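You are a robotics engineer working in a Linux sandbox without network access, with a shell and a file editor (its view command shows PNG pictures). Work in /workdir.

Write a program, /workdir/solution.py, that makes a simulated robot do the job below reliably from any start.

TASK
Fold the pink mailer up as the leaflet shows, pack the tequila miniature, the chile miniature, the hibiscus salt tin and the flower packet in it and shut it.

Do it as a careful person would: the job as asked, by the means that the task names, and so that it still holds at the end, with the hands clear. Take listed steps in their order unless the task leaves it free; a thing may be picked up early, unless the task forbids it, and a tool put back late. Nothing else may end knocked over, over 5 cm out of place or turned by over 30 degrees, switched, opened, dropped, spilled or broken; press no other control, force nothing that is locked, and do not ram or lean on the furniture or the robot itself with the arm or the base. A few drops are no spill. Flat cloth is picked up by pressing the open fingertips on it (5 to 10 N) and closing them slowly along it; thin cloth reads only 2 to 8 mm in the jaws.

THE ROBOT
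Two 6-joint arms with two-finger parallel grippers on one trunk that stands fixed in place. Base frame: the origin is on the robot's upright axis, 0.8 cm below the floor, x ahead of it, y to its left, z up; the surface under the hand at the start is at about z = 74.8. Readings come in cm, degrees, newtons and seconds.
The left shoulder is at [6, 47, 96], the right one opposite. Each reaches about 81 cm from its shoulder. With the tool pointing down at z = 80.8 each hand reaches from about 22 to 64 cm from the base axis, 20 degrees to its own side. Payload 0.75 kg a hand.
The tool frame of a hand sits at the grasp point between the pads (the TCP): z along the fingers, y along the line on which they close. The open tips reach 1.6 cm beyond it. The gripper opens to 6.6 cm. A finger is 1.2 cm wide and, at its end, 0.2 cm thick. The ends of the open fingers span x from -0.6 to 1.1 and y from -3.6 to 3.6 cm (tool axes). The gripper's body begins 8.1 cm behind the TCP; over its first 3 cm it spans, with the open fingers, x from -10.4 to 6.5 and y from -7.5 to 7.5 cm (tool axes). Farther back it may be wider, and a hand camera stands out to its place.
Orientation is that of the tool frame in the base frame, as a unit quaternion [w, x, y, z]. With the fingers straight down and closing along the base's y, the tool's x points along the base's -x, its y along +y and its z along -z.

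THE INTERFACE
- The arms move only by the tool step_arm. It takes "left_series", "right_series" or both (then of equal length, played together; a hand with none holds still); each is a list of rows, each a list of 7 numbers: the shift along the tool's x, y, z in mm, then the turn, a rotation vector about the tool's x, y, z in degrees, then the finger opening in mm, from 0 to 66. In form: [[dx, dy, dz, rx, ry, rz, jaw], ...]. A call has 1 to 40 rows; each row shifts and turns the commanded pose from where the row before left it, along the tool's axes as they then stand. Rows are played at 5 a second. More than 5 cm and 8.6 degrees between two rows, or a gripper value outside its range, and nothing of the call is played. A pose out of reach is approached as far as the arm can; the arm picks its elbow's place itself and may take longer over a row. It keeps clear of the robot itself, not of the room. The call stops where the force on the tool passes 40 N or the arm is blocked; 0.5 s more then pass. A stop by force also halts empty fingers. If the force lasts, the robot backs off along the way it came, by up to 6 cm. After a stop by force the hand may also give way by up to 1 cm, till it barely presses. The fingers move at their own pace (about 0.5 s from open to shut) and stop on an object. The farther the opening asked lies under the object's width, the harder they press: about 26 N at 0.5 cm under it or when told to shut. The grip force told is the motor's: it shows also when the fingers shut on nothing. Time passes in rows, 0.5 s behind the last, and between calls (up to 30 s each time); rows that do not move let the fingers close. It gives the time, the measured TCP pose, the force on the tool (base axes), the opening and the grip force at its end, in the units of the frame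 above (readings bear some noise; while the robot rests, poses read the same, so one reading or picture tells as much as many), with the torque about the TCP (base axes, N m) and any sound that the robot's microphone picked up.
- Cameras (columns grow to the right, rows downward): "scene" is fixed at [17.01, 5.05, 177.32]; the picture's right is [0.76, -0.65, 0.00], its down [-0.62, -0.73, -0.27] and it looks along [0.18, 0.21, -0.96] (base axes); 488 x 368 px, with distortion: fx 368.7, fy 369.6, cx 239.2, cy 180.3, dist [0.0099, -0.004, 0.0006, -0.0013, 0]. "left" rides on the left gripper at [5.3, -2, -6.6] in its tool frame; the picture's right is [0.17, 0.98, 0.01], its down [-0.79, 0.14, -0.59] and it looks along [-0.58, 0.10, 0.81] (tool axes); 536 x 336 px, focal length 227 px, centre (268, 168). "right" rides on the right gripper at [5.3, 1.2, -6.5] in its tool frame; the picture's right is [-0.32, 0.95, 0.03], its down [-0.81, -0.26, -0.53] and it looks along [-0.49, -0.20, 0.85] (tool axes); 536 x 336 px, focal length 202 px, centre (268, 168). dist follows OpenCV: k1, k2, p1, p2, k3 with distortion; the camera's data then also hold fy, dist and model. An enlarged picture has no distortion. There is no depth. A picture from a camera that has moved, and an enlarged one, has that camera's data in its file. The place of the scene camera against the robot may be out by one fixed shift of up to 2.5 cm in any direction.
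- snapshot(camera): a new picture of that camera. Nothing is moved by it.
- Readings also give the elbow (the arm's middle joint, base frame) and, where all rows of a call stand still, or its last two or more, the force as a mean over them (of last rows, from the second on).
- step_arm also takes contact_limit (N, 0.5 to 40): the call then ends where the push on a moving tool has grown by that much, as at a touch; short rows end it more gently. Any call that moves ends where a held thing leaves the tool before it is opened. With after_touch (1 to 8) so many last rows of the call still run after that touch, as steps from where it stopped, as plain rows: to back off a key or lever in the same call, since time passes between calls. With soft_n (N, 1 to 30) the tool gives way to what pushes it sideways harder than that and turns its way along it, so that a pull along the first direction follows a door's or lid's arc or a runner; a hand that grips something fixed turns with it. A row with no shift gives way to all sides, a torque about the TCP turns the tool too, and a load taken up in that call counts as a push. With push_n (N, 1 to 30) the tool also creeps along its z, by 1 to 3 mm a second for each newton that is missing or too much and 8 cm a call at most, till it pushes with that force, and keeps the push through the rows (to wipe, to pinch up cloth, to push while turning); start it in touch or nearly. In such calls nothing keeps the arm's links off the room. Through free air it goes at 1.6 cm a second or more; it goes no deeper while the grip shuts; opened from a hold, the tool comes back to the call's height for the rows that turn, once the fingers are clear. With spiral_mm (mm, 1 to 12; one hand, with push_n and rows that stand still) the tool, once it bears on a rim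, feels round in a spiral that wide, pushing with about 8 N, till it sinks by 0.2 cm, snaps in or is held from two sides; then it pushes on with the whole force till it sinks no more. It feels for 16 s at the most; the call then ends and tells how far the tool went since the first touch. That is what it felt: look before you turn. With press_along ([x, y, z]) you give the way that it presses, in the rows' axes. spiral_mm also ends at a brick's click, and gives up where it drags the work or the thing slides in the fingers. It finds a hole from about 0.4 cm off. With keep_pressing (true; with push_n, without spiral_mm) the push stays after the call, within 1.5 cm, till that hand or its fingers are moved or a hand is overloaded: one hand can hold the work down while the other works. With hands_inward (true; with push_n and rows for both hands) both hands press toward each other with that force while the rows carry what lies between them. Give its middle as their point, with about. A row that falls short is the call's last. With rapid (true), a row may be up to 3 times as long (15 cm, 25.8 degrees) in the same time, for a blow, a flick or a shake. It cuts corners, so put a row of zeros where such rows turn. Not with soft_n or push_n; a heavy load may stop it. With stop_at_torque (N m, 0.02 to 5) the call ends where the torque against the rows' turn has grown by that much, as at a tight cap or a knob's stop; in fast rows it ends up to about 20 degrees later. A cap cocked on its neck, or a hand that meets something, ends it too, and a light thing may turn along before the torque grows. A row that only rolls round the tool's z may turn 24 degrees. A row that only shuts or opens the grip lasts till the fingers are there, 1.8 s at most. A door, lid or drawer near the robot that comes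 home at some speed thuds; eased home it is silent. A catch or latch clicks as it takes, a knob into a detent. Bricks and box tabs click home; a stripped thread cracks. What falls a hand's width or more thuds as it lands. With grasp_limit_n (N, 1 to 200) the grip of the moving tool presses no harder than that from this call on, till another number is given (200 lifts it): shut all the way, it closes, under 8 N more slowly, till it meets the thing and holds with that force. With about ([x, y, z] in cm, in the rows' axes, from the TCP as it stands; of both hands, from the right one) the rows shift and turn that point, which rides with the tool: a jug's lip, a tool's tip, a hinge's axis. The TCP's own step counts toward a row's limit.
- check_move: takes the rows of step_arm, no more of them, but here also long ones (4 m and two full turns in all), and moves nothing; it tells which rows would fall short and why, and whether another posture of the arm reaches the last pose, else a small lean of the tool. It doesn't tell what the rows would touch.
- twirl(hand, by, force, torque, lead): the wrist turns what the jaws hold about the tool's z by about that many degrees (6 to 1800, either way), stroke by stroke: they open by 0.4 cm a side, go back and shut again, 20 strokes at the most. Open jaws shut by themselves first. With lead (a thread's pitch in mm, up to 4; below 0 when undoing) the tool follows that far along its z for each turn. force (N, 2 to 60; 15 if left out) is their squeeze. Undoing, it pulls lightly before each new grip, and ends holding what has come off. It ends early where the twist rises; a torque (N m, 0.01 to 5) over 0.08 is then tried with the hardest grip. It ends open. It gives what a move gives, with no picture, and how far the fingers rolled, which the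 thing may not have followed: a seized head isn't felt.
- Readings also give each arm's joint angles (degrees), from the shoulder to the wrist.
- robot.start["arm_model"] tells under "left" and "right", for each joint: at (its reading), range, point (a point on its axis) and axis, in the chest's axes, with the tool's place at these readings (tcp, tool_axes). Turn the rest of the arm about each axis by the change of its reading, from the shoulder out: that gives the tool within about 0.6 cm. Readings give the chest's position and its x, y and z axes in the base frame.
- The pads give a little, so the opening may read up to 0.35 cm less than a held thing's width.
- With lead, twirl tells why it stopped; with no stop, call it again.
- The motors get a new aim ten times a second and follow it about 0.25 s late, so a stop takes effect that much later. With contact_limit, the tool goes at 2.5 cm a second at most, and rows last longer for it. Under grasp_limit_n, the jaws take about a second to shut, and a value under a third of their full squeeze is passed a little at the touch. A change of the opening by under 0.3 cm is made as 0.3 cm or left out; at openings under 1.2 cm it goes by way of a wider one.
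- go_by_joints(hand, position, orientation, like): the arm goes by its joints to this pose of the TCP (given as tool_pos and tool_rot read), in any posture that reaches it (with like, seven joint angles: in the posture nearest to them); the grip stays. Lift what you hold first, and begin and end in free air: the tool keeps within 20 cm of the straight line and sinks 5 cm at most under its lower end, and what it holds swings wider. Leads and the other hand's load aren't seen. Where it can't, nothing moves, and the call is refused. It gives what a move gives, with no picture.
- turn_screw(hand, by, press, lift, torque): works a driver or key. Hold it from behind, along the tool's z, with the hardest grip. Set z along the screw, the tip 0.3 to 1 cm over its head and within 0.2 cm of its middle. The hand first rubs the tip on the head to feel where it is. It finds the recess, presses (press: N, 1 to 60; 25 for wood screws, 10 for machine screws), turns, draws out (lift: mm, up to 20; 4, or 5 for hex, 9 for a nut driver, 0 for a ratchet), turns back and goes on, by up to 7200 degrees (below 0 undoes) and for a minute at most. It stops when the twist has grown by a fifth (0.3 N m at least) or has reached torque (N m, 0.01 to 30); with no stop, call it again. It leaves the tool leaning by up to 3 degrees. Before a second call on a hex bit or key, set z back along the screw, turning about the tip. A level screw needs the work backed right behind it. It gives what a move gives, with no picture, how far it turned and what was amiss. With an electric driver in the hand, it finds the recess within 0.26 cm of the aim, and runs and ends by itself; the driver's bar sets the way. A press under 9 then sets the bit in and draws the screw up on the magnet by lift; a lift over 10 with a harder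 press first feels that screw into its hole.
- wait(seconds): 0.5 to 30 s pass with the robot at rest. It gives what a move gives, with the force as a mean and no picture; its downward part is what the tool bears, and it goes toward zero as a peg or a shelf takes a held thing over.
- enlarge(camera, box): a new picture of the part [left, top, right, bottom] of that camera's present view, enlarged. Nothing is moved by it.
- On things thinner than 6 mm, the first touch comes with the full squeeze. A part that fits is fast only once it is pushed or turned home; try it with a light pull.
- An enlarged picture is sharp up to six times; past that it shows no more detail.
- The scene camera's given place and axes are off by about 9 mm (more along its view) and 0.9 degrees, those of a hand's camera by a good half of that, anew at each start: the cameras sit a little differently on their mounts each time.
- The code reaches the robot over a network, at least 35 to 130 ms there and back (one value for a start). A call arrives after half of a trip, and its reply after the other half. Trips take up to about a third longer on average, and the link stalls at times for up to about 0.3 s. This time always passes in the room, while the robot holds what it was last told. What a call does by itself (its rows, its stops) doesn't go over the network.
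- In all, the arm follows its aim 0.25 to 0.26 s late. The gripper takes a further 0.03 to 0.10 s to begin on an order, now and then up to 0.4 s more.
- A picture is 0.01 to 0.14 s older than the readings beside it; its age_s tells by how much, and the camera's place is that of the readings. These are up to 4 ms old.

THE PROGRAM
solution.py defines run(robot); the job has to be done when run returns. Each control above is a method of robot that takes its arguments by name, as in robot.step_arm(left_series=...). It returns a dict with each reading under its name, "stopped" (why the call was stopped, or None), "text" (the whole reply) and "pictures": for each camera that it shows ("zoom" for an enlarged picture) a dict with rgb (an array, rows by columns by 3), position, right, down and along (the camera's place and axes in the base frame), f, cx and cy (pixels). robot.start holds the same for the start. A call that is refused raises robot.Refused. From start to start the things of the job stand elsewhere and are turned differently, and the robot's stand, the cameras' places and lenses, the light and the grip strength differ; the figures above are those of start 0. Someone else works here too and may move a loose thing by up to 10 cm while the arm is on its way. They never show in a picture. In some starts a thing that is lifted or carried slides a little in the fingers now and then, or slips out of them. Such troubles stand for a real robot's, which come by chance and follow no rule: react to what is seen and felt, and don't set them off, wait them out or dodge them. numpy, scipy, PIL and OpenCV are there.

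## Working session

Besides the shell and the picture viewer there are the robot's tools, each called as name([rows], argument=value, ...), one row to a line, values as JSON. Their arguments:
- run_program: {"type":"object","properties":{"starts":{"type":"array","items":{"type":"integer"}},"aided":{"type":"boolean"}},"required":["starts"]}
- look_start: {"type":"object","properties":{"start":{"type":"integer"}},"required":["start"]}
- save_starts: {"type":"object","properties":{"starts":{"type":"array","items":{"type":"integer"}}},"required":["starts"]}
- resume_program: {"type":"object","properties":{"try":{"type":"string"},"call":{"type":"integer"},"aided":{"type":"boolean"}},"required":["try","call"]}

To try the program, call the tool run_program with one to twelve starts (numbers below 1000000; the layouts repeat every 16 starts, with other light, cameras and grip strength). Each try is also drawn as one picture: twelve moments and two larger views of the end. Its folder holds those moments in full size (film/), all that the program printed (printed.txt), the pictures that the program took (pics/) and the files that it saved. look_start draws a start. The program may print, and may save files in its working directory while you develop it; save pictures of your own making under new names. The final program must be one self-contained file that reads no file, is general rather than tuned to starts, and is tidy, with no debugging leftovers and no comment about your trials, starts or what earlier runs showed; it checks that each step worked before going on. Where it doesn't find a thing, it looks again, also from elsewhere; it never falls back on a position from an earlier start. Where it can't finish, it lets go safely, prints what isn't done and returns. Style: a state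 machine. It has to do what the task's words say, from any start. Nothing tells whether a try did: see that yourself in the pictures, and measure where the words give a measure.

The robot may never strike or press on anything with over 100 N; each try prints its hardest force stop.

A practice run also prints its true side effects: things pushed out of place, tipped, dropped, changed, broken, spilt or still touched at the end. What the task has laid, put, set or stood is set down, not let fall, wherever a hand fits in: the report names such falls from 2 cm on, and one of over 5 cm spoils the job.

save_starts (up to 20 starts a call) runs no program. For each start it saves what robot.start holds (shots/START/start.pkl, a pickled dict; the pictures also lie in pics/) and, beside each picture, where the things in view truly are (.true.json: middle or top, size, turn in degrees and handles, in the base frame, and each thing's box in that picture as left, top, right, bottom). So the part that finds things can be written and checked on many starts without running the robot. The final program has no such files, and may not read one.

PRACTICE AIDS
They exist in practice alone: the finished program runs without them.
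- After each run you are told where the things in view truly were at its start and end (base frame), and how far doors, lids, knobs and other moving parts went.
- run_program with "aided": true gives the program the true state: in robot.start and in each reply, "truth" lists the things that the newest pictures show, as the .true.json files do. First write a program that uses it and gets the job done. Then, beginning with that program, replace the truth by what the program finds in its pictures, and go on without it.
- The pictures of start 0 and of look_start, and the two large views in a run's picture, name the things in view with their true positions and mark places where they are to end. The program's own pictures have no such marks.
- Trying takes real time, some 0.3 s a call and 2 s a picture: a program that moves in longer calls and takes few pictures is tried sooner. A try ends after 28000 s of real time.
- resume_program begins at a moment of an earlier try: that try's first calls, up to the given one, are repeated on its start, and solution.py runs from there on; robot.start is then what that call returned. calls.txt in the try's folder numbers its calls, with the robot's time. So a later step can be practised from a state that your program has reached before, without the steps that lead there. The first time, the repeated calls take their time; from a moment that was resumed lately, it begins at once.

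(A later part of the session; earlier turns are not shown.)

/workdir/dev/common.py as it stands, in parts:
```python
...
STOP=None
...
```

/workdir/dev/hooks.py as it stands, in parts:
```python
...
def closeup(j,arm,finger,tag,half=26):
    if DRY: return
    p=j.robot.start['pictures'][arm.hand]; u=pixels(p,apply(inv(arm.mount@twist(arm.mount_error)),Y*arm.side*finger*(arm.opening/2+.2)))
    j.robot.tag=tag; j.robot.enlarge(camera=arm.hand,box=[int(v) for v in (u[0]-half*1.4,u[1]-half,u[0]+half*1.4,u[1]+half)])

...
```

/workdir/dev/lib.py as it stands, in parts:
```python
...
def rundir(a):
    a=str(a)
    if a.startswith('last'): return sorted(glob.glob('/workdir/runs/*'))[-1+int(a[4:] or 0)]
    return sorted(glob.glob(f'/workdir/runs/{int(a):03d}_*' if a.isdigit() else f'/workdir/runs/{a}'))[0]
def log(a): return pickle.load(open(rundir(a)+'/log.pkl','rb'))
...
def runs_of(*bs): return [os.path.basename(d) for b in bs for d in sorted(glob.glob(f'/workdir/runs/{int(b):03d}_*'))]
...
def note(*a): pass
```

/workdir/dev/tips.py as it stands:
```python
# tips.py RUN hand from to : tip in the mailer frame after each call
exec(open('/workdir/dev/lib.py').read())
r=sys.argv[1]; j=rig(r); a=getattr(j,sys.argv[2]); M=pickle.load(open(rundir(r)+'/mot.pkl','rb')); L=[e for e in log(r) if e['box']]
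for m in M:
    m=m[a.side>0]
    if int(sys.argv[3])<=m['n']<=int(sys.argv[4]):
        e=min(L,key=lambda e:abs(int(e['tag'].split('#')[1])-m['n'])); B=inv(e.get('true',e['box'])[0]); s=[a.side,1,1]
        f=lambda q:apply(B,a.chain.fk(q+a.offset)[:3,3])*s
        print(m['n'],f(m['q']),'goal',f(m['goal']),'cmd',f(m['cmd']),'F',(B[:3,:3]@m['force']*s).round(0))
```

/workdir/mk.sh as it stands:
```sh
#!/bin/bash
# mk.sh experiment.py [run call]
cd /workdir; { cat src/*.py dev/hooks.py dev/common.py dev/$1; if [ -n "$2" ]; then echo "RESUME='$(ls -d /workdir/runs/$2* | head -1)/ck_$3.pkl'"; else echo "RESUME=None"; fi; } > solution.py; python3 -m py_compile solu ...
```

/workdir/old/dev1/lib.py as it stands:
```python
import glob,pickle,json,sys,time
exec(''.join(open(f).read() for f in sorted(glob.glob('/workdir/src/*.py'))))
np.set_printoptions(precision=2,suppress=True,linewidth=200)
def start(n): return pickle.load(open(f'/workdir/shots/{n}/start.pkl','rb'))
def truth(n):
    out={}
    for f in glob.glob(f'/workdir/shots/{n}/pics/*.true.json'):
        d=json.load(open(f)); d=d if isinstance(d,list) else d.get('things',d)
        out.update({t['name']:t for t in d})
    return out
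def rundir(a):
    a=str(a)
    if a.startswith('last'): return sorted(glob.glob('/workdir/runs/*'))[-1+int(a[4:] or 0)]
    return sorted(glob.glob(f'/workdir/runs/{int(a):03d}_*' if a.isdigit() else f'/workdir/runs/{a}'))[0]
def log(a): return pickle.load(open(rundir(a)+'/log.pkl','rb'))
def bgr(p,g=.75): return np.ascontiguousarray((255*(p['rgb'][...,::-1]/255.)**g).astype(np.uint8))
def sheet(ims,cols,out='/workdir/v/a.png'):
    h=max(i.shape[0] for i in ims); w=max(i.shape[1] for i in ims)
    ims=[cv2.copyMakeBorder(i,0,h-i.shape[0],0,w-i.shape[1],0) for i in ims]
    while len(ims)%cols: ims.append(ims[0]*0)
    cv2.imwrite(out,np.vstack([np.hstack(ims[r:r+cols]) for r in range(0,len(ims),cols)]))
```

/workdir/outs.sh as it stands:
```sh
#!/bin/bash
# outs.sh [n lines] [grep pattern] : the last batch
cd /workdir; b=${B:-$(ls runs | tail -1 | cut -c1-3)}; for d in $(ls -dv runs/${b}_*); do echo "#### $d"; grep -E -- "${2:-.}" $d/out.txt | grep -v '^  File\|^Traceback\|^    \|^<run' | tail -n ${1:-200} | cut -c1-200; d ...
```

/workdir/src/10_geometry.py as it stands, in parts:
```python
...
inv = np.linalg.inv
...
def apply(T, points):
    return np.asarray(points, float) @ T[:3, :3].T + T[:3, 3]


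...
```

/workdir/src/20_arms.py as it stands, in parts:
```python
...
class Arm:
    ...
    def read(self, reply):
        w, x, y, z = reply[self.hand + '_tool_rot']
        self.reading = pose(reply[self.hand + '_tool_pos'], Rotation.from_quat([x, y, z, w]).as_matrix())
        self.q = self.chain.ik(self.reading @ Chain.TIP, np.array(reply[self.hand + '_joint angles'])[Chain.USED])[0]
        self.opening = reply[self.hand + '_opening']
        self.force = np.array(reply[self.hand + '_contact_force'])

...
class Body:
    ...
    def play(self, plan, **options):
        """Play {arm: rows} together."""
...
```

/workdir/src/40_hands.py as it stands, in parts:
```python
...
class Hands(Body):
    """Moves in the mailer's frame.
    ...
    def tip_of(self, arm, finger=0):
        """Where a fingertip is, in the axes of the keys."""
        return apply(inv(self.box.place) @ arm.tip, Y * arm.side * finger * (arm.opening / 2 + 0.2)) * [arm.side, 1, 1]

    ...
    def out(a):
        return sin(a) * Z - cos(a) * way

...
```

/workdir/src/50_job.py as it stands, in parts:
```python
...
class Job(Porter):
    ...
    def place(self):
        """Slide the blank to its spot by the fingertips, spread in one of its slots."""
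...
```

run_program(starts=[0,1,2,3,5,7], aided=true)

```text
start 0: the program ran to its end; ended at 264 s after 174 calls; force stops 1, the hardest at 40 N; side effects: kit box is still touched; picture: runs/072_start0/film.png
truly, at the start (base frame, cm): pink mailer middle [42.5, 23.2, 75.0], turned 86.0 degrees; tequila miniature middle [30.9, -17.4, 75.7], turned 110.0 degrees; pink mailer inside top [42.1, 23.2, 75.1], turned 86.0 degrees; chile miniature middle [24.7, 41.4, 75.7], turned 115.0 degrees; hibiscus salt tin middle [53.7, -7.2, 75.7], turned 24.0 degrees; flower packet middle [60.6, 41.6, 75.8], turned -106.0 degrees; pink mailer left inner wall middle [41.0, 3.6, 75.0], turned to 0.0 degrees (shut 90.0, open 0.0); pink mailer left wall top middle [41.3, 6.9, 75.0], turned to 0.0 degrees (shut 90.0, open 0.0); pink mailer left back ear middle [32.8, 11.8, 75.0], turned to 0.0 degrees (shut 90.0, open 0.0); pink mailer left outer wall middle [41.5, 10.3, 75.0], turned to -0.0 degrees (shut 90.0, open 0.0); pink mailer left lid wing middle [23.9, 13.6, 75.0], turned to 0.0 degrees (shut 90.0, open 0.0); pink mailer right back ear middle [34.6, 35.9, 75.0], turned to 0.0 degrees (shut 90.0, open 0.0); pink mailer left front ear middle [50.4, 10.5, 75.0], turned to -0.0 degrees (shut 90.0, open 0.0); pink mailer right outer wall middle [43.4, 36.1, 75.0], turned to -0.0 degrees (shut 90.0, open 0.0); pink mailer right wall top middle [43.7, 39.4, 75.0], turned to 0.0 degrees (shut 90.0, open 0.0); pink mailer right inner wall middle [43.9, 42.8, 75.0], turned to 0.0 degrees (shut 90.0, open 0.0)
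truly, at the end (base frame, cm): pink mailer middle [35.1, 8.0, 75.0], turned -12.0 degrees; tequila miniature middle [42.5, -21.6, 75.7], turned 171.0 degrees; pink mailer inside top [35.2, 8.4, 75.1], turned -12.0 degrees; chile miniature middle [25.9, 46.9, 75.7], turned 99.0 degrees; hibiscus salt tin middle [56.5, -11.0, 75.7], turned 24.0 degrees; flower packet middle [60.6, 41.6, 75.8], turned -106.0 degrees; pink mailer right outer wall middle [47.7, 5.4, 75.0], turned to 0.3 degrees (shut 90.0, open 0.0); pink mailer front wall middle [33.3, -0.7, 75.1], turned to 1.3 degrees (shut 90.0, open 0.0); pink mailer right back ear middle [48.8, 14.2, 75.0], turned to 0.0 degrees (shut 90.0, open 0.0); pink mailer right wall top middle [51.0, 4.7, 75.0], turned to -0.0 degrees (shut 90.0, open 0.0); pink mailer left front ear middle [21.4, 1.9, 75.0], turned to 0.0 degrees (shut 90.0, open 0.0); pink mailer left outer wall middle [22.5, 10.7, 75.0], turned to 0.3 degrees (shut 90.0, open 0.0); pink mailer right inner wall middle [54.3, 4.0, 75.0], turned to -0.0 degrees (shut 90.0, open 0.0); pink mailer back wall middle [36.9, 16.8, 75.0], turned to -0.0 degrees (shut 90.0, open 0.0); pink mailer right front ear middle [45.1, -3.1, 75.0], turned to 0.0 degrees (shut 90.0, open 0.0); pink mailer left wall top middle [19.2, 11.4, 75.0], turned to 0.0 degrees (shut 90.0, open 0.0)
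truly, parts that move: pink mailer left inner wall turns from 90 (shut) to 0 (open) degrees: 0 at the start, 0 to 0 on the way, -0 at the end; pink mailer left wall top turns from 90 (shut) to 0 (open) degrees: 0 at the start, 0 to 0 on the way, 0 at the end; pink mailer left back ear turns from 90 (shut) to 0 (open) degrees: 0 at the start, 0 to 0 on the way, 0 at the end; pink mailer left outer wall turns from 90 (shut) to 0 (open) degrees: -0 at the start, -0 to 0.3 on the way, 0.3 at the end; pink mailer left lid wing turns from 90 (shut) to 0 (open) degrees: 0 at the start, 0 to 0 on the way, 0 at the end; pink mailer right back ear turns from 90 (shut) to 0 (open) degrees: 0 at the start, 0 to 0 on the way, 0 at the end; pink mailer left front ear turns from 90 (shut) to 0 (open) degrees: -0 at the start, -0 to -0 on the way, 0 at the end; pink mailer right outer wall turns from 90 (shut) to 0 (open) degrees: -0 at the start, -0 to 0.3 on the way, 0.3 at the end

start 1: the program ran to its end; ended at 326 s after 223 calls; force stops 0; side effects: kit box is still touched; picture: runs/072_start1/film.png
truly, at the start (base frame, cm): pink mailer middle [30.9, 24.3, 75.1], turned -102.0 degrees; tequila miniature middle [36.8, -13.8, 75.8], turned 98.0 degrees; pink mailer inside top [31.3, 24.2, 75.3], turned -102.0 degrees; chile miniature middle [43.0, -0.8, 75.8], turned -175.0 degrees; hibiscus salt tin middle [32.1, 51.8, 75.8], turned 100.0 degrees; flower packet middle [39.8, 55.1, 75.9], turned 7.0 degrees; pink mailer right inner wall middle [26.9, 5.1, 75.1], turned to 0.0 degrees (shut 90.0, open 0.0); pink mailer right back ear middle [37.1, 10.6, 75.1], turned to 0.0 degrees (shut 90.0, open 0.0); pink mailer right wall top middle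 [27.6, 8.4, 75.1], turned to 0.0 degrees (shut 90.0, open 0.0); pink mailer right outer wall middle [28.3, 11.7, 75.1], turned to -0.0 degrees (shut 90.0, open 0.0); pink mailer right lid wing middle [46.1, 9.9, 75.1], turned to 0.0 degrees (shut 90.0, open 0.0); pink mailer right front ear middle [19.8, 14.3, 75.1], turned to -0.0 degrees (shut 90.0, open 0.0); pink mailer back wall middle [39.7, 22.4, 75.1], turned to -0.0 degrees (shut 90.0, open 0.0); pink mailer lid middle [48.3, 20.6, 75.1], turned to -0.0 degrees (shut 90.0, open 0.0); pink mailer left wall top middle [34.3, 40.2, 75.1], turned to 0.0 degrees (shut 90.0, open 0.0); pink mailer left inner wall middle [35.0, 43.5, 75.1], turned to 0.0 degrees (shut 90.0, open 0.0)
truly, at the end (base frame, cm): pink mailer middle [36.0, 8.2, 75.1], turned -11.0 degrees; tequila miniature middle [25.2, -13.7, 75.8], turned 9.0 degrees; pink mailer inside top [36.0, 8.6, 75.3], turned -11.0 degrees; chile miniature middle [55.0, -13.4, 75.8], turned -147.0 degrees; hibiscus salt tin middle [32.1, 51.8, 75.8], turned 100.0 degrees; flower packet middle [39.8, 55.1, 75.9], turned 7.0 degrees; pink mailer front wall middle [34.2, -0.5, 75.1], turned to 0.0 degrees (shut 90.0, open 0.0); pink mailer back wall middle [37.7, 17.0, 75.1], turned to -0.0 degrees (shut 90.0, open 0.0); pink mailer right front ear middle [46.1, -2.8, 75.1], turned to 0.0 degrees (shut 90.0, open 0.0); pink mailer right outer wall middle [48.6, 5.7, 75.1], turned to 0.1 degrees (shut 90.0, open 0.0); pink mailer right back ear middle [49.6, 14.5, 75.1], turned to 0.0 degrees (shut 90.0, open 0.0); pink mailer left outer wall middle [23.3, 10.8, 75.1], turned to 0.2 degrees (shut 90.0, open 0.0); pink mailer right wall top middle [51.9, 5.0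, 75.1], turned to 0.1 degrees (shut 90.0, open 0.0); pink mailer left back ear middle [25.8, 19.3, 75.2], turned to 0.8 degrees (shut 90.0, open 0.0); pink mailer left front ear middle [22.4, 2.0, 75.2], turned to 0.9 degrees (shut 90.0, open 0.0); pink mailer lid middle [39.4, 25.6, 75.7], turned to 5.9 degrees (shut 90.0, open 0.0)
truly, parts that move: pink mailer right inner wall turns from 90 (shut) to 0 (open) degrees: 0 at the start, 0 to 0.1 on the way, 0.1 at the end; pink mailer right back ear turns from 90 (shut) to 0 (open) degrees: 0 at the start, 0 to 0 on the way, 0 at the end; pink mailer right wall top turns from 90 (shut) to 0 (open) degrees: 0 at the start, 0 to 0.1 on the way, 0.1 at the end; pink mailer right outer wall turns from 90 (shut) to 0 (open) degrees: -0 at the start, -0 to 0.2 on the way, 0.1 at the end; pink mailer right lid wing turns from 90 (shut) to 0 (open) degrees: 0 at the start, -0.1 to 0 on the way, -0.1 at the end; pink mailer right front ear turns from 90 (shut) to 0 (open) degrees: -0 at the start, -0.1 to -0 on the way, 0 at the end; pink mailer back wall turns from 90 (shut) to 0 (open) degrees: -0 at the start, -0.3 to 7.1 on the way, -0 at the end; pink mailer lid turns from 90 (shut) to 0 (open) degrees: -0 at the start, -0 to 27.4 on the way, 5.9 at the end

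start 2: the program ran to its end; ended at 751 s after 469 calls; force stops 1, the hardest at 56 N; side effects: kit box right side is still touched; kit box right inner is still touched; kit box left inner is still touched; picture: runs/072_start2/film.png
truly, at the start (base frame, cm): pink mailer middle [33.3, 10.9, 75.0], turned -62.0 degrees; tequila miniature middle [39.2, 41.6, 75.7], turned 13.0 degrees; pink mailer inside top [33.7, 11.1, 75.1], turned -62.0 degrees; chile miniature middle [47.6, -13.5, 75.7], turned 60.0 degrees; hibiscus salt tin middle [55.8, 39.6, 75.8], turned -11.0 degrees; flower packet middle [30.3, -12.3, 75.8], turned -153.0 degrees; pink mailer right front ear middle [31.3, -3.9, 75.0], turned to -0.0 degrees (shut 90.0, open 0.0); pink mailer left lid wing middle [43.8, 29.0, 75.0], turned to 0.0 degrees (shut 90.0, open 0.0); pink mailer right outer wall middle [39.5, -0.4, 75.0], turned to -0.0 degrees (shut 90.0, open 0.0); pink mailer right wall top middle [41.1, -3.4, 75.0], turned to 0.0 degrees (shut 90.0, open 0.0); pink mailer left back ear middle [35.3, 25.8, 75.0], turned to 0.0 degrees (shut 90.0, open 0.0); pink mailer right inner wall middle [42.7, -6.3, 75.0], turned to 0.0 degrees (shut 90.0, open 0.0); pink mailer left inner wall middle [24.0, 28.2, 75.0], turned to 0.0 degrees (shut 90.0, open 0.0); pink mailer left wall top middle [25.6, 25.2, 75.0], turned to 0.0 degrees (shut 90.0, open 0.0); pink mailer front wall middle [25.5, 6.7, 75.0], turned to 0.0 degrees (shut 90.0, open 0.0); pink mailer right back ear middle [46.8, 4.5, 75.0], turned to 0.0 degrees (shut 90.0, open 0.0)
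truly, at the end (base frame, cm): pink mailer middle [36.0, 8.2, 75.0], turned -90.0 degrees; tequila miniature middle [39.8, 45.8, 75.7], turned 75.0 degrees; pink mailer inside top [36.4, 8.2, 75.1], turned -90.0 degrees; chile miniature middle [50.6, -15.2, 75.7], turned 117.0 degrees; flower packet middle [55.0, -22.3, 75.8], turned 149.0 degrees; pink mailer right front ear middle [32.6, -1.2, 77.9], turned to 89.9 degrees (shut 90.0, open 0.0); pink mailer right inner wall middle [35.9, -0.9, 78.2], turned to 99.3 degrees (shut 90.0, open 0.0); pink mailer right wall top middle [35.9, -1.2, 81.2], turned to 81.1 degrees (shut 90.0, open 0.0); pink mailer right outer wall middle [35.9, -1.6, 78.1], turned to 90.4 degrees (shut 90.0, open 0.0); pink mailer left inner wall middle [36.1, 18.4, 81.0], turned to 102.0 degrees (shut 90.0, open 0.0); pink mailer left front ear middle [32.7, 17.7, 77.9], turned to 91.3 degrees (shut 90.0, open 0.0); pink mailer right back ear middle [39.2, -1.3, 77.9], turned to 89.9 degrees (shut 90.0, open 0.0); pink mailer left wall top middle [36.1, 21.3, 80.6], turned to 16.4 degrees (shut 90.0, open 0.0); pink mailer left outer wall middle [36.1, 19.7, 77.6], turned to 58.8 degrees (shut 90.0, open 0.0); pink mailer left back ear middle [39.3, 17.8, 77.9], turned to 87.6 degrees (shut 90.0, open 0.0); pink mailer left lid wing middle [42.5, 19.1, 86.9], turned to 0.3 degrees (shut 90.0, open 0.0)
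truly, parts that move: pink mailer right front ear turns from 90 (shut) to 0 (open) degrees: -0 at the start, -9.7 to 152.1 on the way, 89.9 at the end; pink mailer left lid wing turns from 90 (shut) to 0 (open) degrees: 0 at the start, -1.3 to 1.7 on the way, 0.3 at the end; pink mailer right outer wall turns from 90 (shut) to 0 (open) degrees: -0 at the start, -0 to 90.4 on the way, 90.4 at the end; pink mailer right wall top turns from 90 (shut) to 0 (open) degrees: 0 at the start, 0 to 95.9 on the way, 81.1 at the end; pink mailer left back ear turns from 90 (shut) to 0 (open) degrees: 0 at the start, -13.2 to 144.9 on the way, 87.6 at the end; pink mailer right inner wall turns from 90 (shut) to 0 (open) degrees: 0 at the start, 0 to 111 on the way, 99.3 at the end; pink mailer left inner wall turns from 90 (shut) to 0 (open) degrees: 0 at the start, 0 to 102 on the way, 102 at the end; pink mailer left wall top turns from 90 (shut) to 0 (open) degrees: 0 at the start, -1.5 to 16.6 on the way, 16.4 at the end

start 3: the program ran to its end; ended at 500 s after 316 calls; force stops 1, the hardest at 40 N; side effects: kit box is still touched; kit box back is still touched; kit box left dust is still touched; picture: runs/072_start3/film.png
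truly, at the start (base frame, cm): pink mailer middle [50.9, 17.7, 73.8], turned 103.0 degrees; tequila miniature middle [49.1, -16.7, 74.5], turned -115.0 degrees; pink mailer inside top [50.5, 17.6, 73.9], turned 103.0 degrees; chile miniature middle [52.7, 48.9, 74.5], turned 49.0 degrees; hibiscus salt tin middle [28.5, 49.0, 74.6], turned 166.0 degrees; flower packet middle [29.7, -12.2, 74.5], turned -89.0 degrees; pink mailer right inner wall middle [46.7, 36.8, 73.8], turned to 0.0 degrees (shut 90.0, open 0.0); pink mailer right wall top middle [47.4, 33.6, 73.8], turned to 0.0 degrees (shut 90.0, open 0.0); pink mailer right outer wall middle [48.1, 30.3, 73.8], turned to -0.0 degrees (shut 90.0, open 0.0); pink mailer right back ear middle [39.7, 27.6, 73.8], turned to 0.0 degrees (shut 90.0, open 0.0); pink mailer right front ear middle [56.9, 31.4, 73.8], turned to -0.0 degrees (shut 90.0, open 0.0); pink mailer right lid wing middle [31.1, 24.5, 73.8], turned to 0.0 degrees (shut 90.0, open 0.0); pink mailer left lid wing middle [35.9, 3.1, 73.8], turned to 0.0 degrees (shut 90.0, open 0.0); pink mailer tuck flap middle [25.4, 12.0, 73.8], turned to -0.0 degrees (shut 90.0, open 0.0); pink mailer lid middle [33.6, 13.8, 73.8], turned to -0.0 degrees (shut 90.0, open 0.0); pink mailer back wall middle [42.2, 15.7, 73.8], turned to -0.0 degrees (shut 90.0, open 0.0)
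truly, at the end (base frame, cm): pink mailer middle [35.8, 9.4, 73.8], turned -88.0 degrees; tequila miniature middle [49.2, -18.3, 74.5], turned -83.0 degrees; pink mailer inside top [36.2, 9.4, 73.9], turned -88.0 degrees; chile miniature middle [52.7, 48.9, 74.5], turned 49.0 degrees; hibiscus salt tin middle [28.5, 49.0, 74.6], turned 166.0 degrees; flower packet middle [59.7, -22.5, 74.5], turned -120.0 degrees; pink mailer right outer wall middle [36.2, -0.4, 76.9], turned to 89.8 degrees (shut 90.0, open 0.0); pink mailer right inner wall middle [36.2, 0.3, 77.1], turned to 107.7 degrees (shut 90.0, open 0.0); pink mailer right front ear middle [32.5, -0.3, 77.0], turned to 89.5 degrees (shut 90.0, open 0.0); pink mailer left back ear middle [41.3, 21.7, 76.7], turned to -0.7 degrees (shut 90.0, open 0.0); pink mailer right wall top middle [36.2, -0.1, 80.0], turned to 71.3 degrees (shut 90.0, open 0.0); pink mailer right back ear middle [39.4, 0.0, 76.7], turned to 89.6 degrees (shut 90.0, open 0.0); pink mailer left lid wing middle [41.5, 20.6, 85.7], turned to 0.7 degrees (shut 90.0, open 0.0); pink mailer left outer wall middle [35.3, 22.3, 73.8], turned to 0.2 degrees (shut 90.0, open 0.0); pink mailer back wall middle [41.7, 9.6, 76.9], turned to 90.3 degrees (shut 90.0, open 0.0); pink mailer lid middle [41.9, 9.6, 85.6], turned to -2.5 degrees (shut 90.0, open 0.0)
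truly, parts that move: pink mailer right inner wall turns from 90 (shut) to 0 (open) degrees: 0 at the start, 0 to 110.7 on the way, 107.7 at the end; pink mailer right wall top turns from 90 (shut) to 0 (open) degrees: 0 at the start, 0 to 82.2 on the way, 71.3 at the end; pink mailer right outer wall turns from 90 (shut) to 0 (open) degrees: -0 at the start, -0 to 90.4 on the way, 89.8 at the end; pink mailer right back ear turns from 90 (shut) to 0 (open) degrees: 0 at the start, -14.4 to 145.8 on the way, 89.6 at the end; pink mailer right front ear turns from 90 (shut) to 0 (open) degrees: -0 at the start, -5.8 to 153.4 on the way, 89.5 at the end; pink mailer right lid wing turns from 90 (shut) to 0 (open) degrees: 0 at the start, 0 to 0.1 on the way, 0.1 at the end; pink mailer left lid wing turns from 90 (shut) to 0 (open) degrees: 0 at the start, 0 to 2.6 on the way, 0.7 at the end; pink mailer tuck flap turns from 90 (shut) to 0 (open) degrees: -0 at the start, -11.5 to 7.5 on the way, -1.4 at the end

start 5: the program ran to its end; ended at 242 s after 134 calls; force stops 0; side effects: none; picture: runs/072_start5/film.png
truly, at the start (base frame, cm): pink mailer middle [35.3, 15.9, 74.5], turned -137.0 degrees; tequila miniature middle [23.3, -16.3, 75.3], turned -89.0 degrees; pink mailer inside top [35.6, 15.7, 74.6], turned -137.0 degrees; chile miniature middle [29.8, 41.2, 75.3], turned -125.0 degrees; hibiscus salt tin middle [46.4, 44.7, 75.2], turned -153.0 degrees; flower packet middle [48.7, -14.7, 75.3], turned -135.0 degrees; pink mailer left front ear middle [38.2, 30.6, 74.5], turned to -0.0 degrees (shut 90.0, open 0.0); pink mailer right back ear middle [32.4, 1.3, 74.5], turned to 0.0 degrees (shut 90.0, open 0.0); pink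 mailer left outer wall middle [44.8, 24.7, 74.5], turned to -0.0 degrees (shut 90.0, open 0.0); pink mailer right wall top middle [23.3, 4.9, 74.5], turned to 0.0 degrees (shut 90.0, open 0.0); pink mailer right outer wall middle [25.8, 7.2, 74.5], turned to -0.0 degrees (shut 90.0, open 0.0); pink mailer left wall top middle [47.3, 27.0, 74.5], turned to 0.0 degrees (shut 90.0, open 0.0); pink mailer right inner wall middle [20.9, 2.7, 74.5], turned to 0.0 degrees (shut 90.0, open 0.0); pink mailer left inner wall middle [49.7, 29.2, 74.5], turned to 0.0 degrees (shut 90.0, open 0.0); pink mailer front wall middle [29.3, 22.5, 74.5], turned to 0.0 degrees (shut 90.0, open 0.0); pink mailer right lid wing middle [39.3, -4.6, 74.5], turned to 0.0 degrees (shut 90.0, open 0.0)
truly, at the end (base frame, cm): pink mailer middle [35.3, 15.9, 74.5], turned -137.0 degrees; pink mailer inside top [35.6, 15.7, 74.6], turned -137.0 degrees; chile miniature middle [26.8, 45.8, 75.3], turned -63.0 degrees; hibiscus salt tin middle [46.4, 44.7, 75.2], turned -153.0 degrees; flower packet middle [48.7, -14.7, 75.3], turned -135.0 degrees; pink mailer tuck flap middle [53.0, -3.3, 74.5], turned to -0.0 degrees (shut 90.0, open 0.0); pink mailer right lid wing middle [39.3, -4.6, 74.5], turned to 0.0 degrees (shut 90.0, open 0.0); pink mailer lid middle [47.3, 2.9, 74.5], turned to -0.0 degrees (shut 90.0, open 0.0); pink mailer right back ear middle [32.4, 1.3, 74.5], turned to 0.0 degrees (shut 90.0, open 0.0); pink mailer back wall middle [41.4, 9.4, 74.5], turned to -0.0 degrees (shut 90.0, open 0.0); pink mailer left lid wing middle [55.4, 10.2, 74.5], turned to 0.0 degrees (shut 90.0, open 0.0); pink mailer right outer wall middle [25.8, 7.2, 74.5], turned to -0.0 degrees (shut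 90.0, open 0.0); pink mailer left back ear middle [50.2, 17.7, 74.5], turned to 0.0 degrees (shut 90.0, open 0.0); leaflet middle [74.4, 8.5, 87.6], turned -98.0 degrees; pink mailer left front ear middle [38.2, 30.6, 74.5], turned to -0.0 degrees (shut 90.0, open 0.0); pink mailer left wall top middle [47.3, 27.0, 74.5], turned to 0.0 degrees (shut 90.0, open 0.0)
truly, parts that move: pink mailer left front ear turns from 90 (shut) to 0 (open) degrees: -0 at the start, -0 to -0 on the way, -0 at the end; pink mailer right back ear turns from 90 (shut) to 0 (open) degrees: 0 at the start, 0 to 0 on the way, 0 at the end; pink mailer left outer wall turns from 90 (shut) to 0 (open) degrees: -0 at the start, -0 to -0 on the way, -0 at the end; pink mailer right wall top turns from 90 (shut) to 0 (open) degrees: 0 at the start, 0 to 0 on the way, 0 at the end; pink mailer right outer wall turns from 90 (shut) to 0 (open) degrees: -0 at the start, -0 to -0 on the way, -0 at the end; pink mailer left wall top turns from 90 (shut) to 0 (open) degrees: 0 at the start, 0 to 0 on the way, 0 at the end; pink mailer right inner wall turns from 90 (shut) to 0 (open) degrees: 0 at the start, 0 to 0 on the way, 0 at the end; pink mailer left inner wall turns from 90 (shut) to 0 (open) degrees: 0 at the start, 0 to 0 on the way, 0 at the end

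start 7: the program ran to its end; ended at 1038 s after 585 calls; force stops 0; side effects: none; picture: runs/072_start7/film.png
truly, at the start (base frame, cm): pink mailer middle [33.5, 22.6, 74.2], turned 26.0 degrees; tequila miniature middle [28.2, -13.4, 74.9], turned 95.0 degrees; pink mailer inside top [33.3, 22.9, 74.3], turned 26.0 degrees; chile miniature middle [54.7, -4.3, 74.9], turned -71.0 degrees; hibiscus salt tin middle [42.5, 49.0, 75.0], turned 180.0 degrees; flower packet middle [57.8, 48.2, 74.9], turned 40.0 degrees; pink mailer left front ear middle [26.5, 9.3, 74.2], turned to -0.0 degrees (shut 90.0, open 0.0); pink mailer front wall middle [37.4, 14.6, 74.2], turned to 0.0 degrees (shut 90.0, open 0.0); pink mailer left outer wall middle [21.9, 16.8, 74.2], turned to -0.0 degrees (shut 90.0, open 0.0); pink mailer left wall top middle [18.9, 15.3, 74.2], turned to -0.0 degrees (shut 90.0, open 0.0); pink mailer left inner wall middle [15.9, 13.9, 74.2], turned to -0.0 degrees (shut 90.0, open 0.0); pink mailer lid middle [25.6, 38.5, 74.2], turned to -0.0 degrees (shut 90.0, open 0.0); pink mailer left back ear middle [18.7, 25.1, 74.2], turned to 0.0 degrees (shut 90.0, open 0.0); pink mailer right lid wing middle [35.3, 43.4, 74.2], turned to 0.0 degrees (shut 90.0, open 0.0); pink mailer back wall middle [29.5, 30.6, 74.2], turned to -0.0 degrees (shut 90.0, open 0.0); pink mailer tuck flap middle [21.8, 46.0, 74.2], turned to -0.0 degrees (shut 90.0, open 0.0)
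truly, at the end (base frame, cm): pink mailer middle [35.2, 6.0, 74.2], turned -91.0 degrees; pink mailer right wall top middle [35.0, -3.6, 80.3], turned to 83.4 degrees (shut 90.0, open 0.0); pink mailer left wall top middle [35.4, 15.5, 80.4], turned to 80.5 degrees (shut 90.0, open 0.0); pink mailer right outer wall middle [35.0, -3.9, 77.3], turned to 89.6 degrees (shut 90.0, open 0.0); pink mailer right lid wing middle [35.1, -2.8, 77.8], turned to 89.0 degrees (shut 90.0, open 0.0); pink mailer right inner wall middle [35.0, -3.2, 77.4], turned to 95.9 degrees (shut 90.0, open 0.0); pink mailer left outer wall middle [35.4, 15.8, 77.3], turned to 89.6 degrees (shut 90.0, open 0.0); pink mailer left lid wing middle [35.4, 14.7, 77.8], turned to 89.0 degrees (shut 90.0, open 0.0); pink mailer left inner wall middle [35.4, 15.1, 77.4], turned to 98.8 degrees (shut 90.0, open 0.0); pink mailer lid middle [35.2, 6.0, 80.1], turned to 91.1 degrees (shut 90.0, open 0.0); pink mailer front wall middle [29.3, 6.1, 77.2], turned to 89.1 degrees (shut 90.0, open 0.0); pink mailer tuck flap middle [29.6, 6.1, 77.1], turned to 88.5 degrees (shut 90.0, open 0.0)
truly, parts that move: pink mailer left front ear turns from 90 (shut) to 0 (open) degrees: -0 at the start, -6.7 to 153.4 on the way, 89.5 at the end; pink mailer front wall turns from 90 (shut) to 0 (open) degrees: 0 at the start, 0 to 139.4 on the way, 89.1 at the end; pink mailer left outer wall turns from 90 (shut) to 0 (open) degrees: -0 at the start, -0 to 90.4 on the way, 89.6 at the end; pink mailer left wall top turns from 90 (shut) to 0 (open) degrees: -0 at the start, -0 to 98.9 on the way, 80.5 at the end; pink mailer left inner wall turns from 90 (shut) to 0 (open) degrees: -0 at the start, -0 to 109.7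 on the way, 98.8 at the end; pink mailer lid turns from 90 (shut) to 0 (open) degrees: -0 at the start, -21.8 to 91.1 on the way, 91.1 at the end; pink mailer left back ear turns from 90 (shut) to 0 (open) degrees: 0 at the start, -12.1 to 136.1 on the way, 89.5 at the end; pink mailer right lid wing turns from 90 (shut) to 0 (open) degrees: 0 at the start, -0.5 to 90.8 on the way, 89 at the end
```

```bash
cd /workdir && ./outs.sh 9 '^[^ ]|^  [^cles]|clicks|>>'
```

```text
#### runs/072_start0
  hauled 0.08 [-9.2   3.16 -0.15]
[161] haul:  | [-0.   0.6  0.1]
  hauled 0.11 [-9.19  3.09 -0.12]
[165] haul:  | [-0.1  0.1 -0.5]
  hauled 0.11 [-9.23  3.07 -0.13]
   >> 171 stopped in row 4 (right hand): the force on the tool passed its limit at 40 N (the readings are from after the stop); the commanded pose is now the measured one
TROUBLE place stopped in row 4 (right hand): the force on the tool passed its limit at 40 N (the readings are from after the stop); the commanded pose is now the measured one
[174] experiment:  | [-0.1  0.1  1. ]
FW=1
#### runs/072_start1
  up [3.09 4.29] -0.9
[198] raise_edge: FW=0 | [ 0. -0.  0.]
  up [3.2  3.67] -1.45
[209] raise_edge: FW=0 | [0. 0. 0.]
  up [3.35 3.94] -1.33
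[220] raise_edge: FW=0 | [0. 0. 0.]
TROUBLE front_wall the front wall does not come up
[223] experiment:  | [0. 0. 0.]
LID=6
#### runs/072_start2
  up [3.48 5.42] -0.34
[456] raise_edge: LWT=3 LIW=22 | [ 0.  0. -0.]
[461] raise_side: LOW=29 LWT=14 LIW=43 | [ 0.3  0.3 -0.7]
[465] raise_side: LFE=91 LBE=88 LOW=58 LWT=17 LIW=93 | [-0.   0.  -0.2]
=== roll_side at call 465, 748s, cpu 19
   >> 466 stopped in row 8 (left hand): the force on the tool passed its limit at 56 N (the readings are from after the stop); the commanded pose is now the measured one
TROUBLE roll_side stopped in row 8 (left hand): the force on the tool passed its limit at 56 N (the readings are from after the stop); the commanded pose is now the measured one
[469] experiment: LIW=102 | [ 0.1  0.2 -0.3]
LBE=88 LFE=91 LIW=102 LOW=59 LWT=16 RBE=90 RFE=90 RIW=99 ROW=90 RWT=81
#### runs/072_start3
[306] raise_side: RFE=92 RBE=90 ROW=90 RWT=55 RIW=34 | [ 0.4 -0.3 -0. ]
=== roll_side at call 306, 488s, cpu 16
   >> 308 stopped in row 4 (right hand): the held thing left the tool; the commanded pose is now the measured one
  wall 0.84 [ 9.71 -1.17  1.35]
  drag 0.93 [ 9.71 -1.14  0.79]
   >> 313 stopped in row 2 (right hand): the force on the tool passed its limit at 40 N (the readings are from after the stop); the commanded pose is now the measured one
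TROUBLE roll_side stopped in row 2 (right hand): the force on the tool passed its limit at 40 N (the readings are from after the stop); the commanded pose is now the measured one
[316] experiment: RFE=90 RWT=71 RIW=108 | [ 0.2 -0.2  0.3]
BW=90 LID=-2 RBE=90 RFE=90 RIW=108 ROW=90 RWT=71
#### runs/072_start5
=== clear at call 120, 223s, cpu 15
aside flower packet [ 48.19 -15.13 -45.  ] 3.0
  to [  47.5  -18.5 -135. ]
TROUBLE clear the flower packet is not where it was
=== clear at call 129, 236s, cpu 16
aside flower packet [ 48.19 -15.13 137.  ] 3.0
  to [  50.5  -17.  -163. ]
TROUBLE clear the flower packet is not where it was
[134] experiment:  | [-0.  0. -0.]
#### runs/072_start7
[536] tuck:  | [-0.   0.  -0.1]
  pinch 0.19
[550] tuck: LID=62 TF=3 RLW=88 | [ 0.1 -0.   0. ]
[558] tuck: BW=91 | [-0.   0.  -0.1]
[565] tuck: LID=56 TF=55 | [-0.1  0.1 -2.2]
=== shut at call 565, 990s, cpu 75
[575] shut: LID=72 TF=102 | [ 0.  -0.1  0.3]
[585] shut: LID=90 | [-0.  -0.  -0.3]
=== done at call 585, 1038s, cpu 76
07:59
```

```bash
cd /workdir && python3 dev/tips.py 072_start0 right 166 171;  python3 dev/tips.py 072_start0 left 170 171; grep -A42 "=== lift_lid" runs/072_start1/out.txt | tr '\n' ';' | cut -c1-1500; echo; grep -A100 "=== clear" runs/072_start5/out.txt | grep -v "===" | head -36 | cut -c1-100; ./sheet.py 72 -3:  3 520
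```

```text
166 [-2.94 -3.88  2.26] goal [-3. -4.  2.] cmd [-3.12 -3.6   1.81] F [-2. -7.  4.]
167 [-3.07 -3.87  0.83] goal [-3.  -4.   0.5] cmd [-3.11 -3.61  0.3 ] F [-1. -7.  4.]
168 [-3.06 -3.88  0.53] goal [-3.  -4.   0.5] cmd [-2.98 -3.8   0.  ] F [-2. -9.  3.]
169 [-2.91 -3.77  0.49] goal [-2.96 -4.07  0.1 ] cmd [-3.22 -5.62 -2.83] F [-3. -3. 18.]
170 [-2.91 -3.76  0.49] goal [-2.96 -4.07  0.1 ] cmd [-3.22 -5.62 -2.83] F [-1. -3. 17.]
171 [-3.03 -3.69  0.51] goal [-2.96 -4.07  0.1 ] cmd [-3.22 -5.62 -2.83] F [-2. -3.  4.]
170 [-9.4   2.76 -0.14] goal [-8.72  1.7  -0.15] cmd [-8.31  1.57 -0.64] F [7. 7. 7.]
171 [-9.08  2.84  0.81] goal [-8.72  1.7   1.85] cmd [-8.75  1.27  2.7 ] F [7. 4. 3.]
=== lift_lid at call 133, 225s, cpu 15;[139] lift_lid:  | [0. 0. 0.];  land [-0.44 -0.14];  edge [-0.2  -0.16];  edge [ 0.2  -0.17];  seat [ 0.2  -0.18];  up [4.02 9.38] -1.03;[151] raise_edge: LID=5 | [-0.  -0.2  0.7];=== front_wall at call 152, 252s, cpu 15;[162] front_wall:  | [ 0.   0.  -0.1];  land [-0.48 -0.21];  edge [-0.04 -0.27];  seat [-0.03 -0.28];  up [3.25 4.13] -1.12;[173] raise_edge: FW=0 | [ 0.  0. -0.];  land [-0.35 -0.07];  land [-0.38 -0.24];  edge [-0.04 -0.22];  seat [-0.05 -0.25];  up [2.99 3.94] -1.1;[186] raise_edge: FW=0 | [ 0.1  0.1 -0.1];  land [-0.53 -0.25];  edge [ 0.01 -0.28];  seat [ 0.01 -0.28];  up [3.09 4.29] -0.9;[198] raise_edge: FW=0 | [ 0. -0.  0.];  land [-0.41 -0.11];  edge [-0.03 -0.09];  seat [-0.02 -0.1 ];  up [3.2  3.67] -1.45;[209] raise_edge: FW=0 | [0. 0. 0.];  land [-0.45 -0.29];  edge [-0.04 -0.28];  seat [-0.04 -0.28];  up [3.35 3.94] -1.33;[220] raise_edge: FW=0 | [0. 0. 0.];TROUBLE front_wall the front wall does not come up;[223] experiment:  | [0. 0. 0.];LID=6;Traceback (most recent call last):;  File "solution.py", line 1836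, in run;    robot.job=j; experiment(j,name);                 ~~~~~~~~~~^^^^^^^^;

aside chile miniature [ 29.7   40.97 -36.  ] 3.0
  to [26.5 46.  24. ]
  confirm chi 0.88 [0.  0.1 2. ]
  confirm chi 0.86 [-0.1  0.1  0. ]
  grasp chile miniature 3.89
  confirm chi 0.86 [-0.1  0.   0. ]
   >> 73 left hand out of reach, approached as far as the arm can: row 26 (row 26: the arm would mee
TROUBLE clear a pose is out of reach
locate [('chi', 0.83, array([26.9, 45.5]))]
aside flower packet [ 48.19 -15.13 -43.  ] 3.0
  to [  47.5  -18.5 -133. ]
  confirm flo 0.87 [ 0. -0. -2.]
  confirm flo 0.84 [   0.    0. -178.]
TROUBLE clear the flower packet is not where it was
aside flower packet [ 48.19 -15.13 137.  ] 3.0
  to [  50.5  -17.  -163. ]
  confirm flo 0.87 [  0.1  -0.  178. ]
TROUBLE clear the flower packet is not where it was
aside flower packet [ 48.11 -15.06 -45.  ] 3.0
  to [  47.5  -18.5 -135. ]
  confirm flo 0.87 [ 0.2 -0.1  0. ]
  confirm flo 0.84 [  -0.1    0.1 -178. ]
TROUBLE clear the flower packet is not where it was
aside flower packet [ 48.19 -15.13 137.  ] 3.0
  to [  50.5  -17.  -163. ]
  confirm flo 0.87 [ -0.   0. 178.]
TROUBLE clear the flower packet is not where it was
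aside flower packet [ 48.19 -15.13 -45.  ] 3.0
  to [  47.5  -18.5 -135. ]
  confirm flo 0.87 [ 0.  0. -0.]
  confirm flo 0.84 [   0.    0. -178.]
TROUBLE clear the flower packet is not where it was
aside flower packet [ 48.19 -15.13 137.  ] 3.0
  to [  50.5  -17.  -163. ]
  confirm flo 0.86 [  0.   0. 178.]
TROUBLE clear the flower packet is not where it was
/workdir/runs/072_start0 68
```

View /workdir/v/a.png

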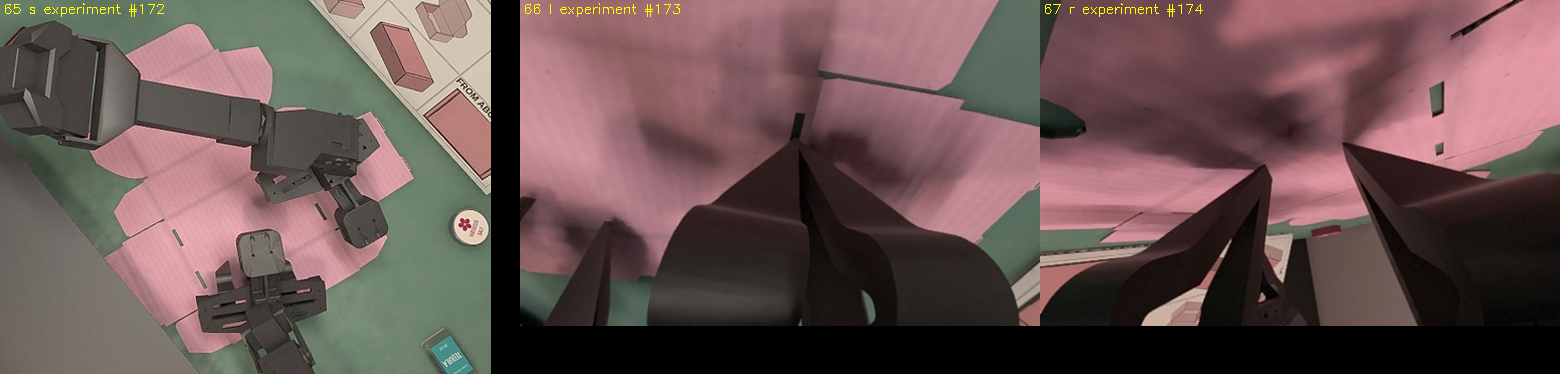

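```bash
cd /workdir && cat > dev/scoops.py <<'E'
exec(open('/workdir/dev/lib.py').read())
for r in runs_of(*sys.argv[1:]):
    T=open(rundir(r)+'/out.txt').read().split('\n'); M={m[0]['n']:m for m in pickle.load(open(rundir(r)+'/mot.pkl','rb'))}; L={int(e['tag'].split('#')[1]):e for e in log(r) if 'true' in e}; st=''
    for i,l in enumerate(T):
        if l.startswith('==='): st=l.split()[1]
        if 'raise_edge:' in l:
            n=int(l[1:l.index(']')]); B=inv(L[n]['true'][0])[:3,:3]; mv=list(L[n]['moved'])[0]; h=0 if mv=='lid' or 'left' in mv else 1
            seat=[t for t in T[:i] if 'seat' in t][-1]; up=[t for t in T[:i] if '  up' in t][-1]
            print(r[:3],r[9:],mv[:5],seat[7:],'F',(B@M[n-5][h]['force']).round(),up.split()[-1],l.split(':')[1].split('|')[0])
E
python3 dev/scoops.py 66 72
```

```text
066 1 lid [ 0.25 -0.13] F [-3.  6.  9.] -0.33  LID=6 
066 1 front [-0.03 -0.27] F [ -2. -10.   5.] -1.12  FW=0 
066 1 front [-0.01 -0.26] F [-0. -6.  7.] -1.2  FW=2 
066 1 front [-0.03 -0.24] F [ -3. -13.   9.] -0.31  FW=18 
066 1 right [ 0.08 -0.27] F [13. -4.  9.] -1.18  ROW=-0 RWT=4 
066 1 right [ 0.04 -0.25] F [11. -2.  9.] -1.1  ROW=0 
066 1 right [ 0.05 -0.23] F [12. -4.  9.] -0.94  ROW=-0 RWT=8 
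066 1 right [-0.12 -0.06] F [17. -7. 20.] -1.09  ROW=-0 
066 1 right [ 0.05 -0.27] F [ 6. -1. 10.] -1.14  ROW=0 
066 14 lid [ 0.21 -0.15] F [-2.  5. 10.] -0.41  LID=7 
066 14 front [-0.18 -0.29] F [ -2. -11.  11.] -1.18  FW=7 
066 14 front [-0.2  -0.23] F [ -2. -14.  11.] -1.12  FW=8 
066 14 front [-0.3  -0.26] F [ -5. -17.  12.] -0.5  FW=24 
066 3 lid [ 0.22 -0.26] F [-4.  6.  8.] -0.36  LID=8 
066 3 front [-0.15 -0.22] F [ -3. -16.  12.] -0.18  FW=20 
066 3 right [-0.05 -0.14] F [12. -5.  8.] -1.17  LLW=2 ROW=0 
066 3 right [-0.08 -0.15] F [12. -4.  7.] -1.11  ROW=0 RWT=3 
066 3 right [-0.07 -0.14] F [15. -5. 14.] -0.81  ROW=9 RWT=6 
066 5 lid [ 0.13 -0.13] F [-3.  7. 12.] -0.32  LID=7 
066 5 front [-0.2  -0.26] F [ -2. -12.  11.] -0.97  FW=3 
066 5 front [-0.11 -0.26] F [ -4. -13.  12.] -1.38  FW=3 
066 5 front [-0.19 -0.24] F [ -1. -13.  12.] -0.3  FW=20 
066 5 right [-0.04 -0.26] F [12. -4. 10.] -1.35  ROW=0 RWT=3 
066 5 right [-0.14 -0.25] F [12. -5. 10.] -1.35  ROW=0 RWT=6 
066 5 right [-0.12 -0.21] F [14. -6. 12.] -1.07  ROW=0 RWT=9 
066 5 right [ 0.07 -0.06] F [17. -7. 22.] -1.34  ROW=0 
066 5 right [-0.1  -0.23] F [14. -6. 14.] -1.28  ROW=0 RWT=13 
072 1 lid [ 0.2  -0.18] F [ 3.  5. 11.] -1.03  LID=5 
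072 1 front [-0.03 -0.28] F [ -3. -12.   7.] -1.12  FW=0 
072 1 front [-0.05 -0.25] F [ -5. -18.  10.] -1.1  FW=0 
072 1 front [ 0.01 -0.28] F [ -0. -10.   7.] -0.9  FW=0 
072 1 front [-0.02 -0.1 ] F [ -1. -13.  12.] -1.45  FW=0 
072 1 front [-0.04 -0.28] F [ 0. -9. 11.] -1.33  FW=0 
072 2 lid [-0.   -0.32] F [-0.  7.  9.] -0.32  LID=7 
072 2 front [-0.25 -0.28] F [ -1. -13.   9.] -0.41  FW=20 
072 2 right [-0.1  -0.27] F [11. -5.  9.] -0.43  RWT=13 
072 2 left  [-0.   -0.24] F [-11.  -5.  11.] -0.78  LWT=2 LIW=12 
072 2 left  [-0.08 -0.27] F [-9. -1. 13.] -0.34  LWT=3 LIW=22 
072 3 lid [ 0.15 -0.27] F [-4.  7.  7.] -0.35  LID=7 
072 3 front [-0.14 -0.19] F [-0. -9.  9.] -0.08  FW=18 
072 3 right [-0.06 -0.12] F [13. -4. 11.] -0.47  RWT=2 RIW=14 
072 7 lid [ 0.12 -0.21] F [-2.  7.  6.] -0.32  LID=7 
072 7 front [-0.09 -0.21] F [ -5. -18.  12.] -0.29  FW=17 
072 7 right [ 0.03 -0.21] F [ 9. -1. 11.] -0.52  LID=-2 RWT=7 RIW=10 
072 7 left  [ 0.06 -0.18] F [-7. -1.  7.] -0.28  LWT=12 LIW=4 
```

```bash
cd /workdir && cat > dev/x31.py <<'E'
FIRST=None; STOP='back_wall'
_trace=Hands.trace
def trace(self,arm,*keys,finger=0,step=1.0,**o):
    if step!=0.7: return _trace(self,arm,*keys,finger=finger,step=step,**o)
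    rows=self.rows(arm,keys,finger,0.35)
    for i,r in enumerate(rows[:11]):
        self.play({arm:[r]}); closeup(self,arm,finger,f'rise{i}',30); T=self.robot.fresh
        note('   ',i,self.tip_of(arm,finger),apply(inv(self.box.place)@arm.aim,Y*arm.side*finger*1.7)[1:],(self.box.place[:3,:3].T@arm.force).round(),T.get('front wall',{}).get('now'),T.get('pink mailer',{}).get('centre'),arm.opening)
    self.play({arm:rows[11:]})
Hands.trace=trace
E
./mk.sh x31.py 072_start1 152
```

```text
(no output)
```

resume_program(try="072_start1", call=152, aided=true)

```text
start 1: the program ran to its end; ended at 300 s after 48 calls; force stops 0; side effects: kit box front is still touched; picture: runs/073_start1/film.png
truly, at the start (base frame, cm): pink mailer middle [30.9, 24.3, 75.1], turned -102.0 degrees; tequila miniature middle [36.8, -13.8, 75.8], turned 98.0 degrees; pink mailer inside top [31.3, 24.2, 75.3], turned -102.0 degrees; chile miniature middle [43.0, -0.8, 75.8], turned -175.0 degrees; hibiscus salt tin middle [32.1, 51.8, 75.8], turned 100.0 degrees; flower packet middle [39.8, 55.1, 75.9], turned 7.0 degrees; pink mailer right inner wall middle [26.9, 5.1, 75.1], turned to 0.0 degrees (shut 90.0, open 0.0); pink mailer right back ear middle [37.1, 10.6, 75.1], turned to 0.0 degrees (shut 90.0, open 0.0); pink mailer right wall top middle [27.6, 8.4, 75.1], turned to 0.0 degrees (shut 90.0, open 0.0); pink mailer right outer wall middle [28.3, 11.7, 75.1], turned to -0.0 degrees (shut 90.0, open 0.0); pink mailer right lid wing middle [46.1, 9.9, 75.1], turned to 0.0 degrees (shut 90.0, open 0.0); pink mailer right front ear middle [19.8, 14.3, 75.1], turned to -0.0 degrees (shut 90.0, open 0.0); pink mailer back wall middle [39.7,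 22.4, 75.1], turned to -0.0 degrees (shut 90.0, open 0.0); pink mailer lid middle [48.3, 20.6, 75.1], turned to -0.0 degrees (shut 90.0, open 0.0); pink mailer left wall top middle [34.3, 40.2, 75.1], turned to 0.0 degrees (shut 90.0, open 0.0); pink mailer left inner wall middle [35.0, 43.5, 75.1], turned to 0.0 degrees (shut 90.0, open 0.0)
truly, at the end (base frame, cm): pink mailer middle [36.0, 8.3, 75.1], turned -11.0 degrees; tequila miniature middle [25.2, -13.7, 75.8], turned 9.0 degrees; pink mailer inside top [36.1, 8.7, 75.3], turned -11.0 degrees; chile miniature middle [55.0, -13.4, 75.8], turned -147.0 degrees; hibiscus salt tin middle [32.1, 51.8, 75.8], turned 100.0 degrees; flower packet middle [39.8, 55.1, 75.9], turned 7.0 degrees; pink mailer front wall middle [35.2, 4.6, 77.3], turned to 134.5 degrees (shut 90.0, open 0.0); pink mailer back wall middle [37.7, 17.1, 75.1], turned to -0.0 degrees (shut 90.0, open 0.0); pink mailer right front ear middle [47.1, 2.1, 77.2], turned to -0.5 degrees (shut 90.0, open 0.0); pink mailer right outer wall middle [48.6, 5.7, 75.1], turned to 0.1 degrees (shut 90.0, open 0.0); pink mailer left front ear middle [23.3, 6.8, 77.2], turned to -0.5 degrees (shut 90.0, open 0.0); pink mailer right back ear middle [49.6, 14.5, 75.1], turned to 0.0 degrees (shut 90.0, open 0.0); pink mailer left outer wall middle [23.3, 10.8, 75.1], turned to 0.0 degrees (shut 90.0, open 0.0); pink mailer right wall top middle [52.0, 5.1, 75.1], turned to 0.1 degrees (shut 90.0, open 0.0); pink mailer left back ear middle [25.8, 19.3, 75.2], turned to 0.8 degrees (shut 90.0, open 0.0); pink mailer left wall top middle [20.0, 11.5, 75.1], turned to 0.0 degrees (shut 90.0, open 0.0)
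truly, parts that move: pink mailer right inner wall turns from 90 (shut) to 0 (open) degrees: 0 at the start, 0 to 0.1 on the way, 0.1 at the end; pink mailer right back ear turns from 90 (shut) to 0 (open) degrees: 0 at the start, 0 to 0 on the way, 0 at the end; pink mailer right wall top turns from 90 (shut) to 0 (open) degrees: 0 at the start, 0 to 0.1 on the way, 0.1 at the end; pink mailer right outer wall turns from 90 (shut) to 0 (open) degrees: -0 at the start, -0 to 0.2 on the way, 0.1 at the end; pink mailer right lid wing turns from 90 (shut) to 0 (open) degrees: 0 at the start, -0.1 to 0 on the way, -0.1 at the end; pink mailer right front ear turns from 90 (shut) to 0 (open) degrees: -0 at the start, -0.5 to -0 on the way, -0.5 at the end; pink mailer back wall turns from 90 (shut) to 0 (open) degrees: -0 at the start, -0.3 to 7.1 on the way, -0 at the end; pink mailer lid turns from 90 (shut) to 0 (open) degrees: -0 at the start, -0 to 27.4 on the way, 5.7 at the end
```

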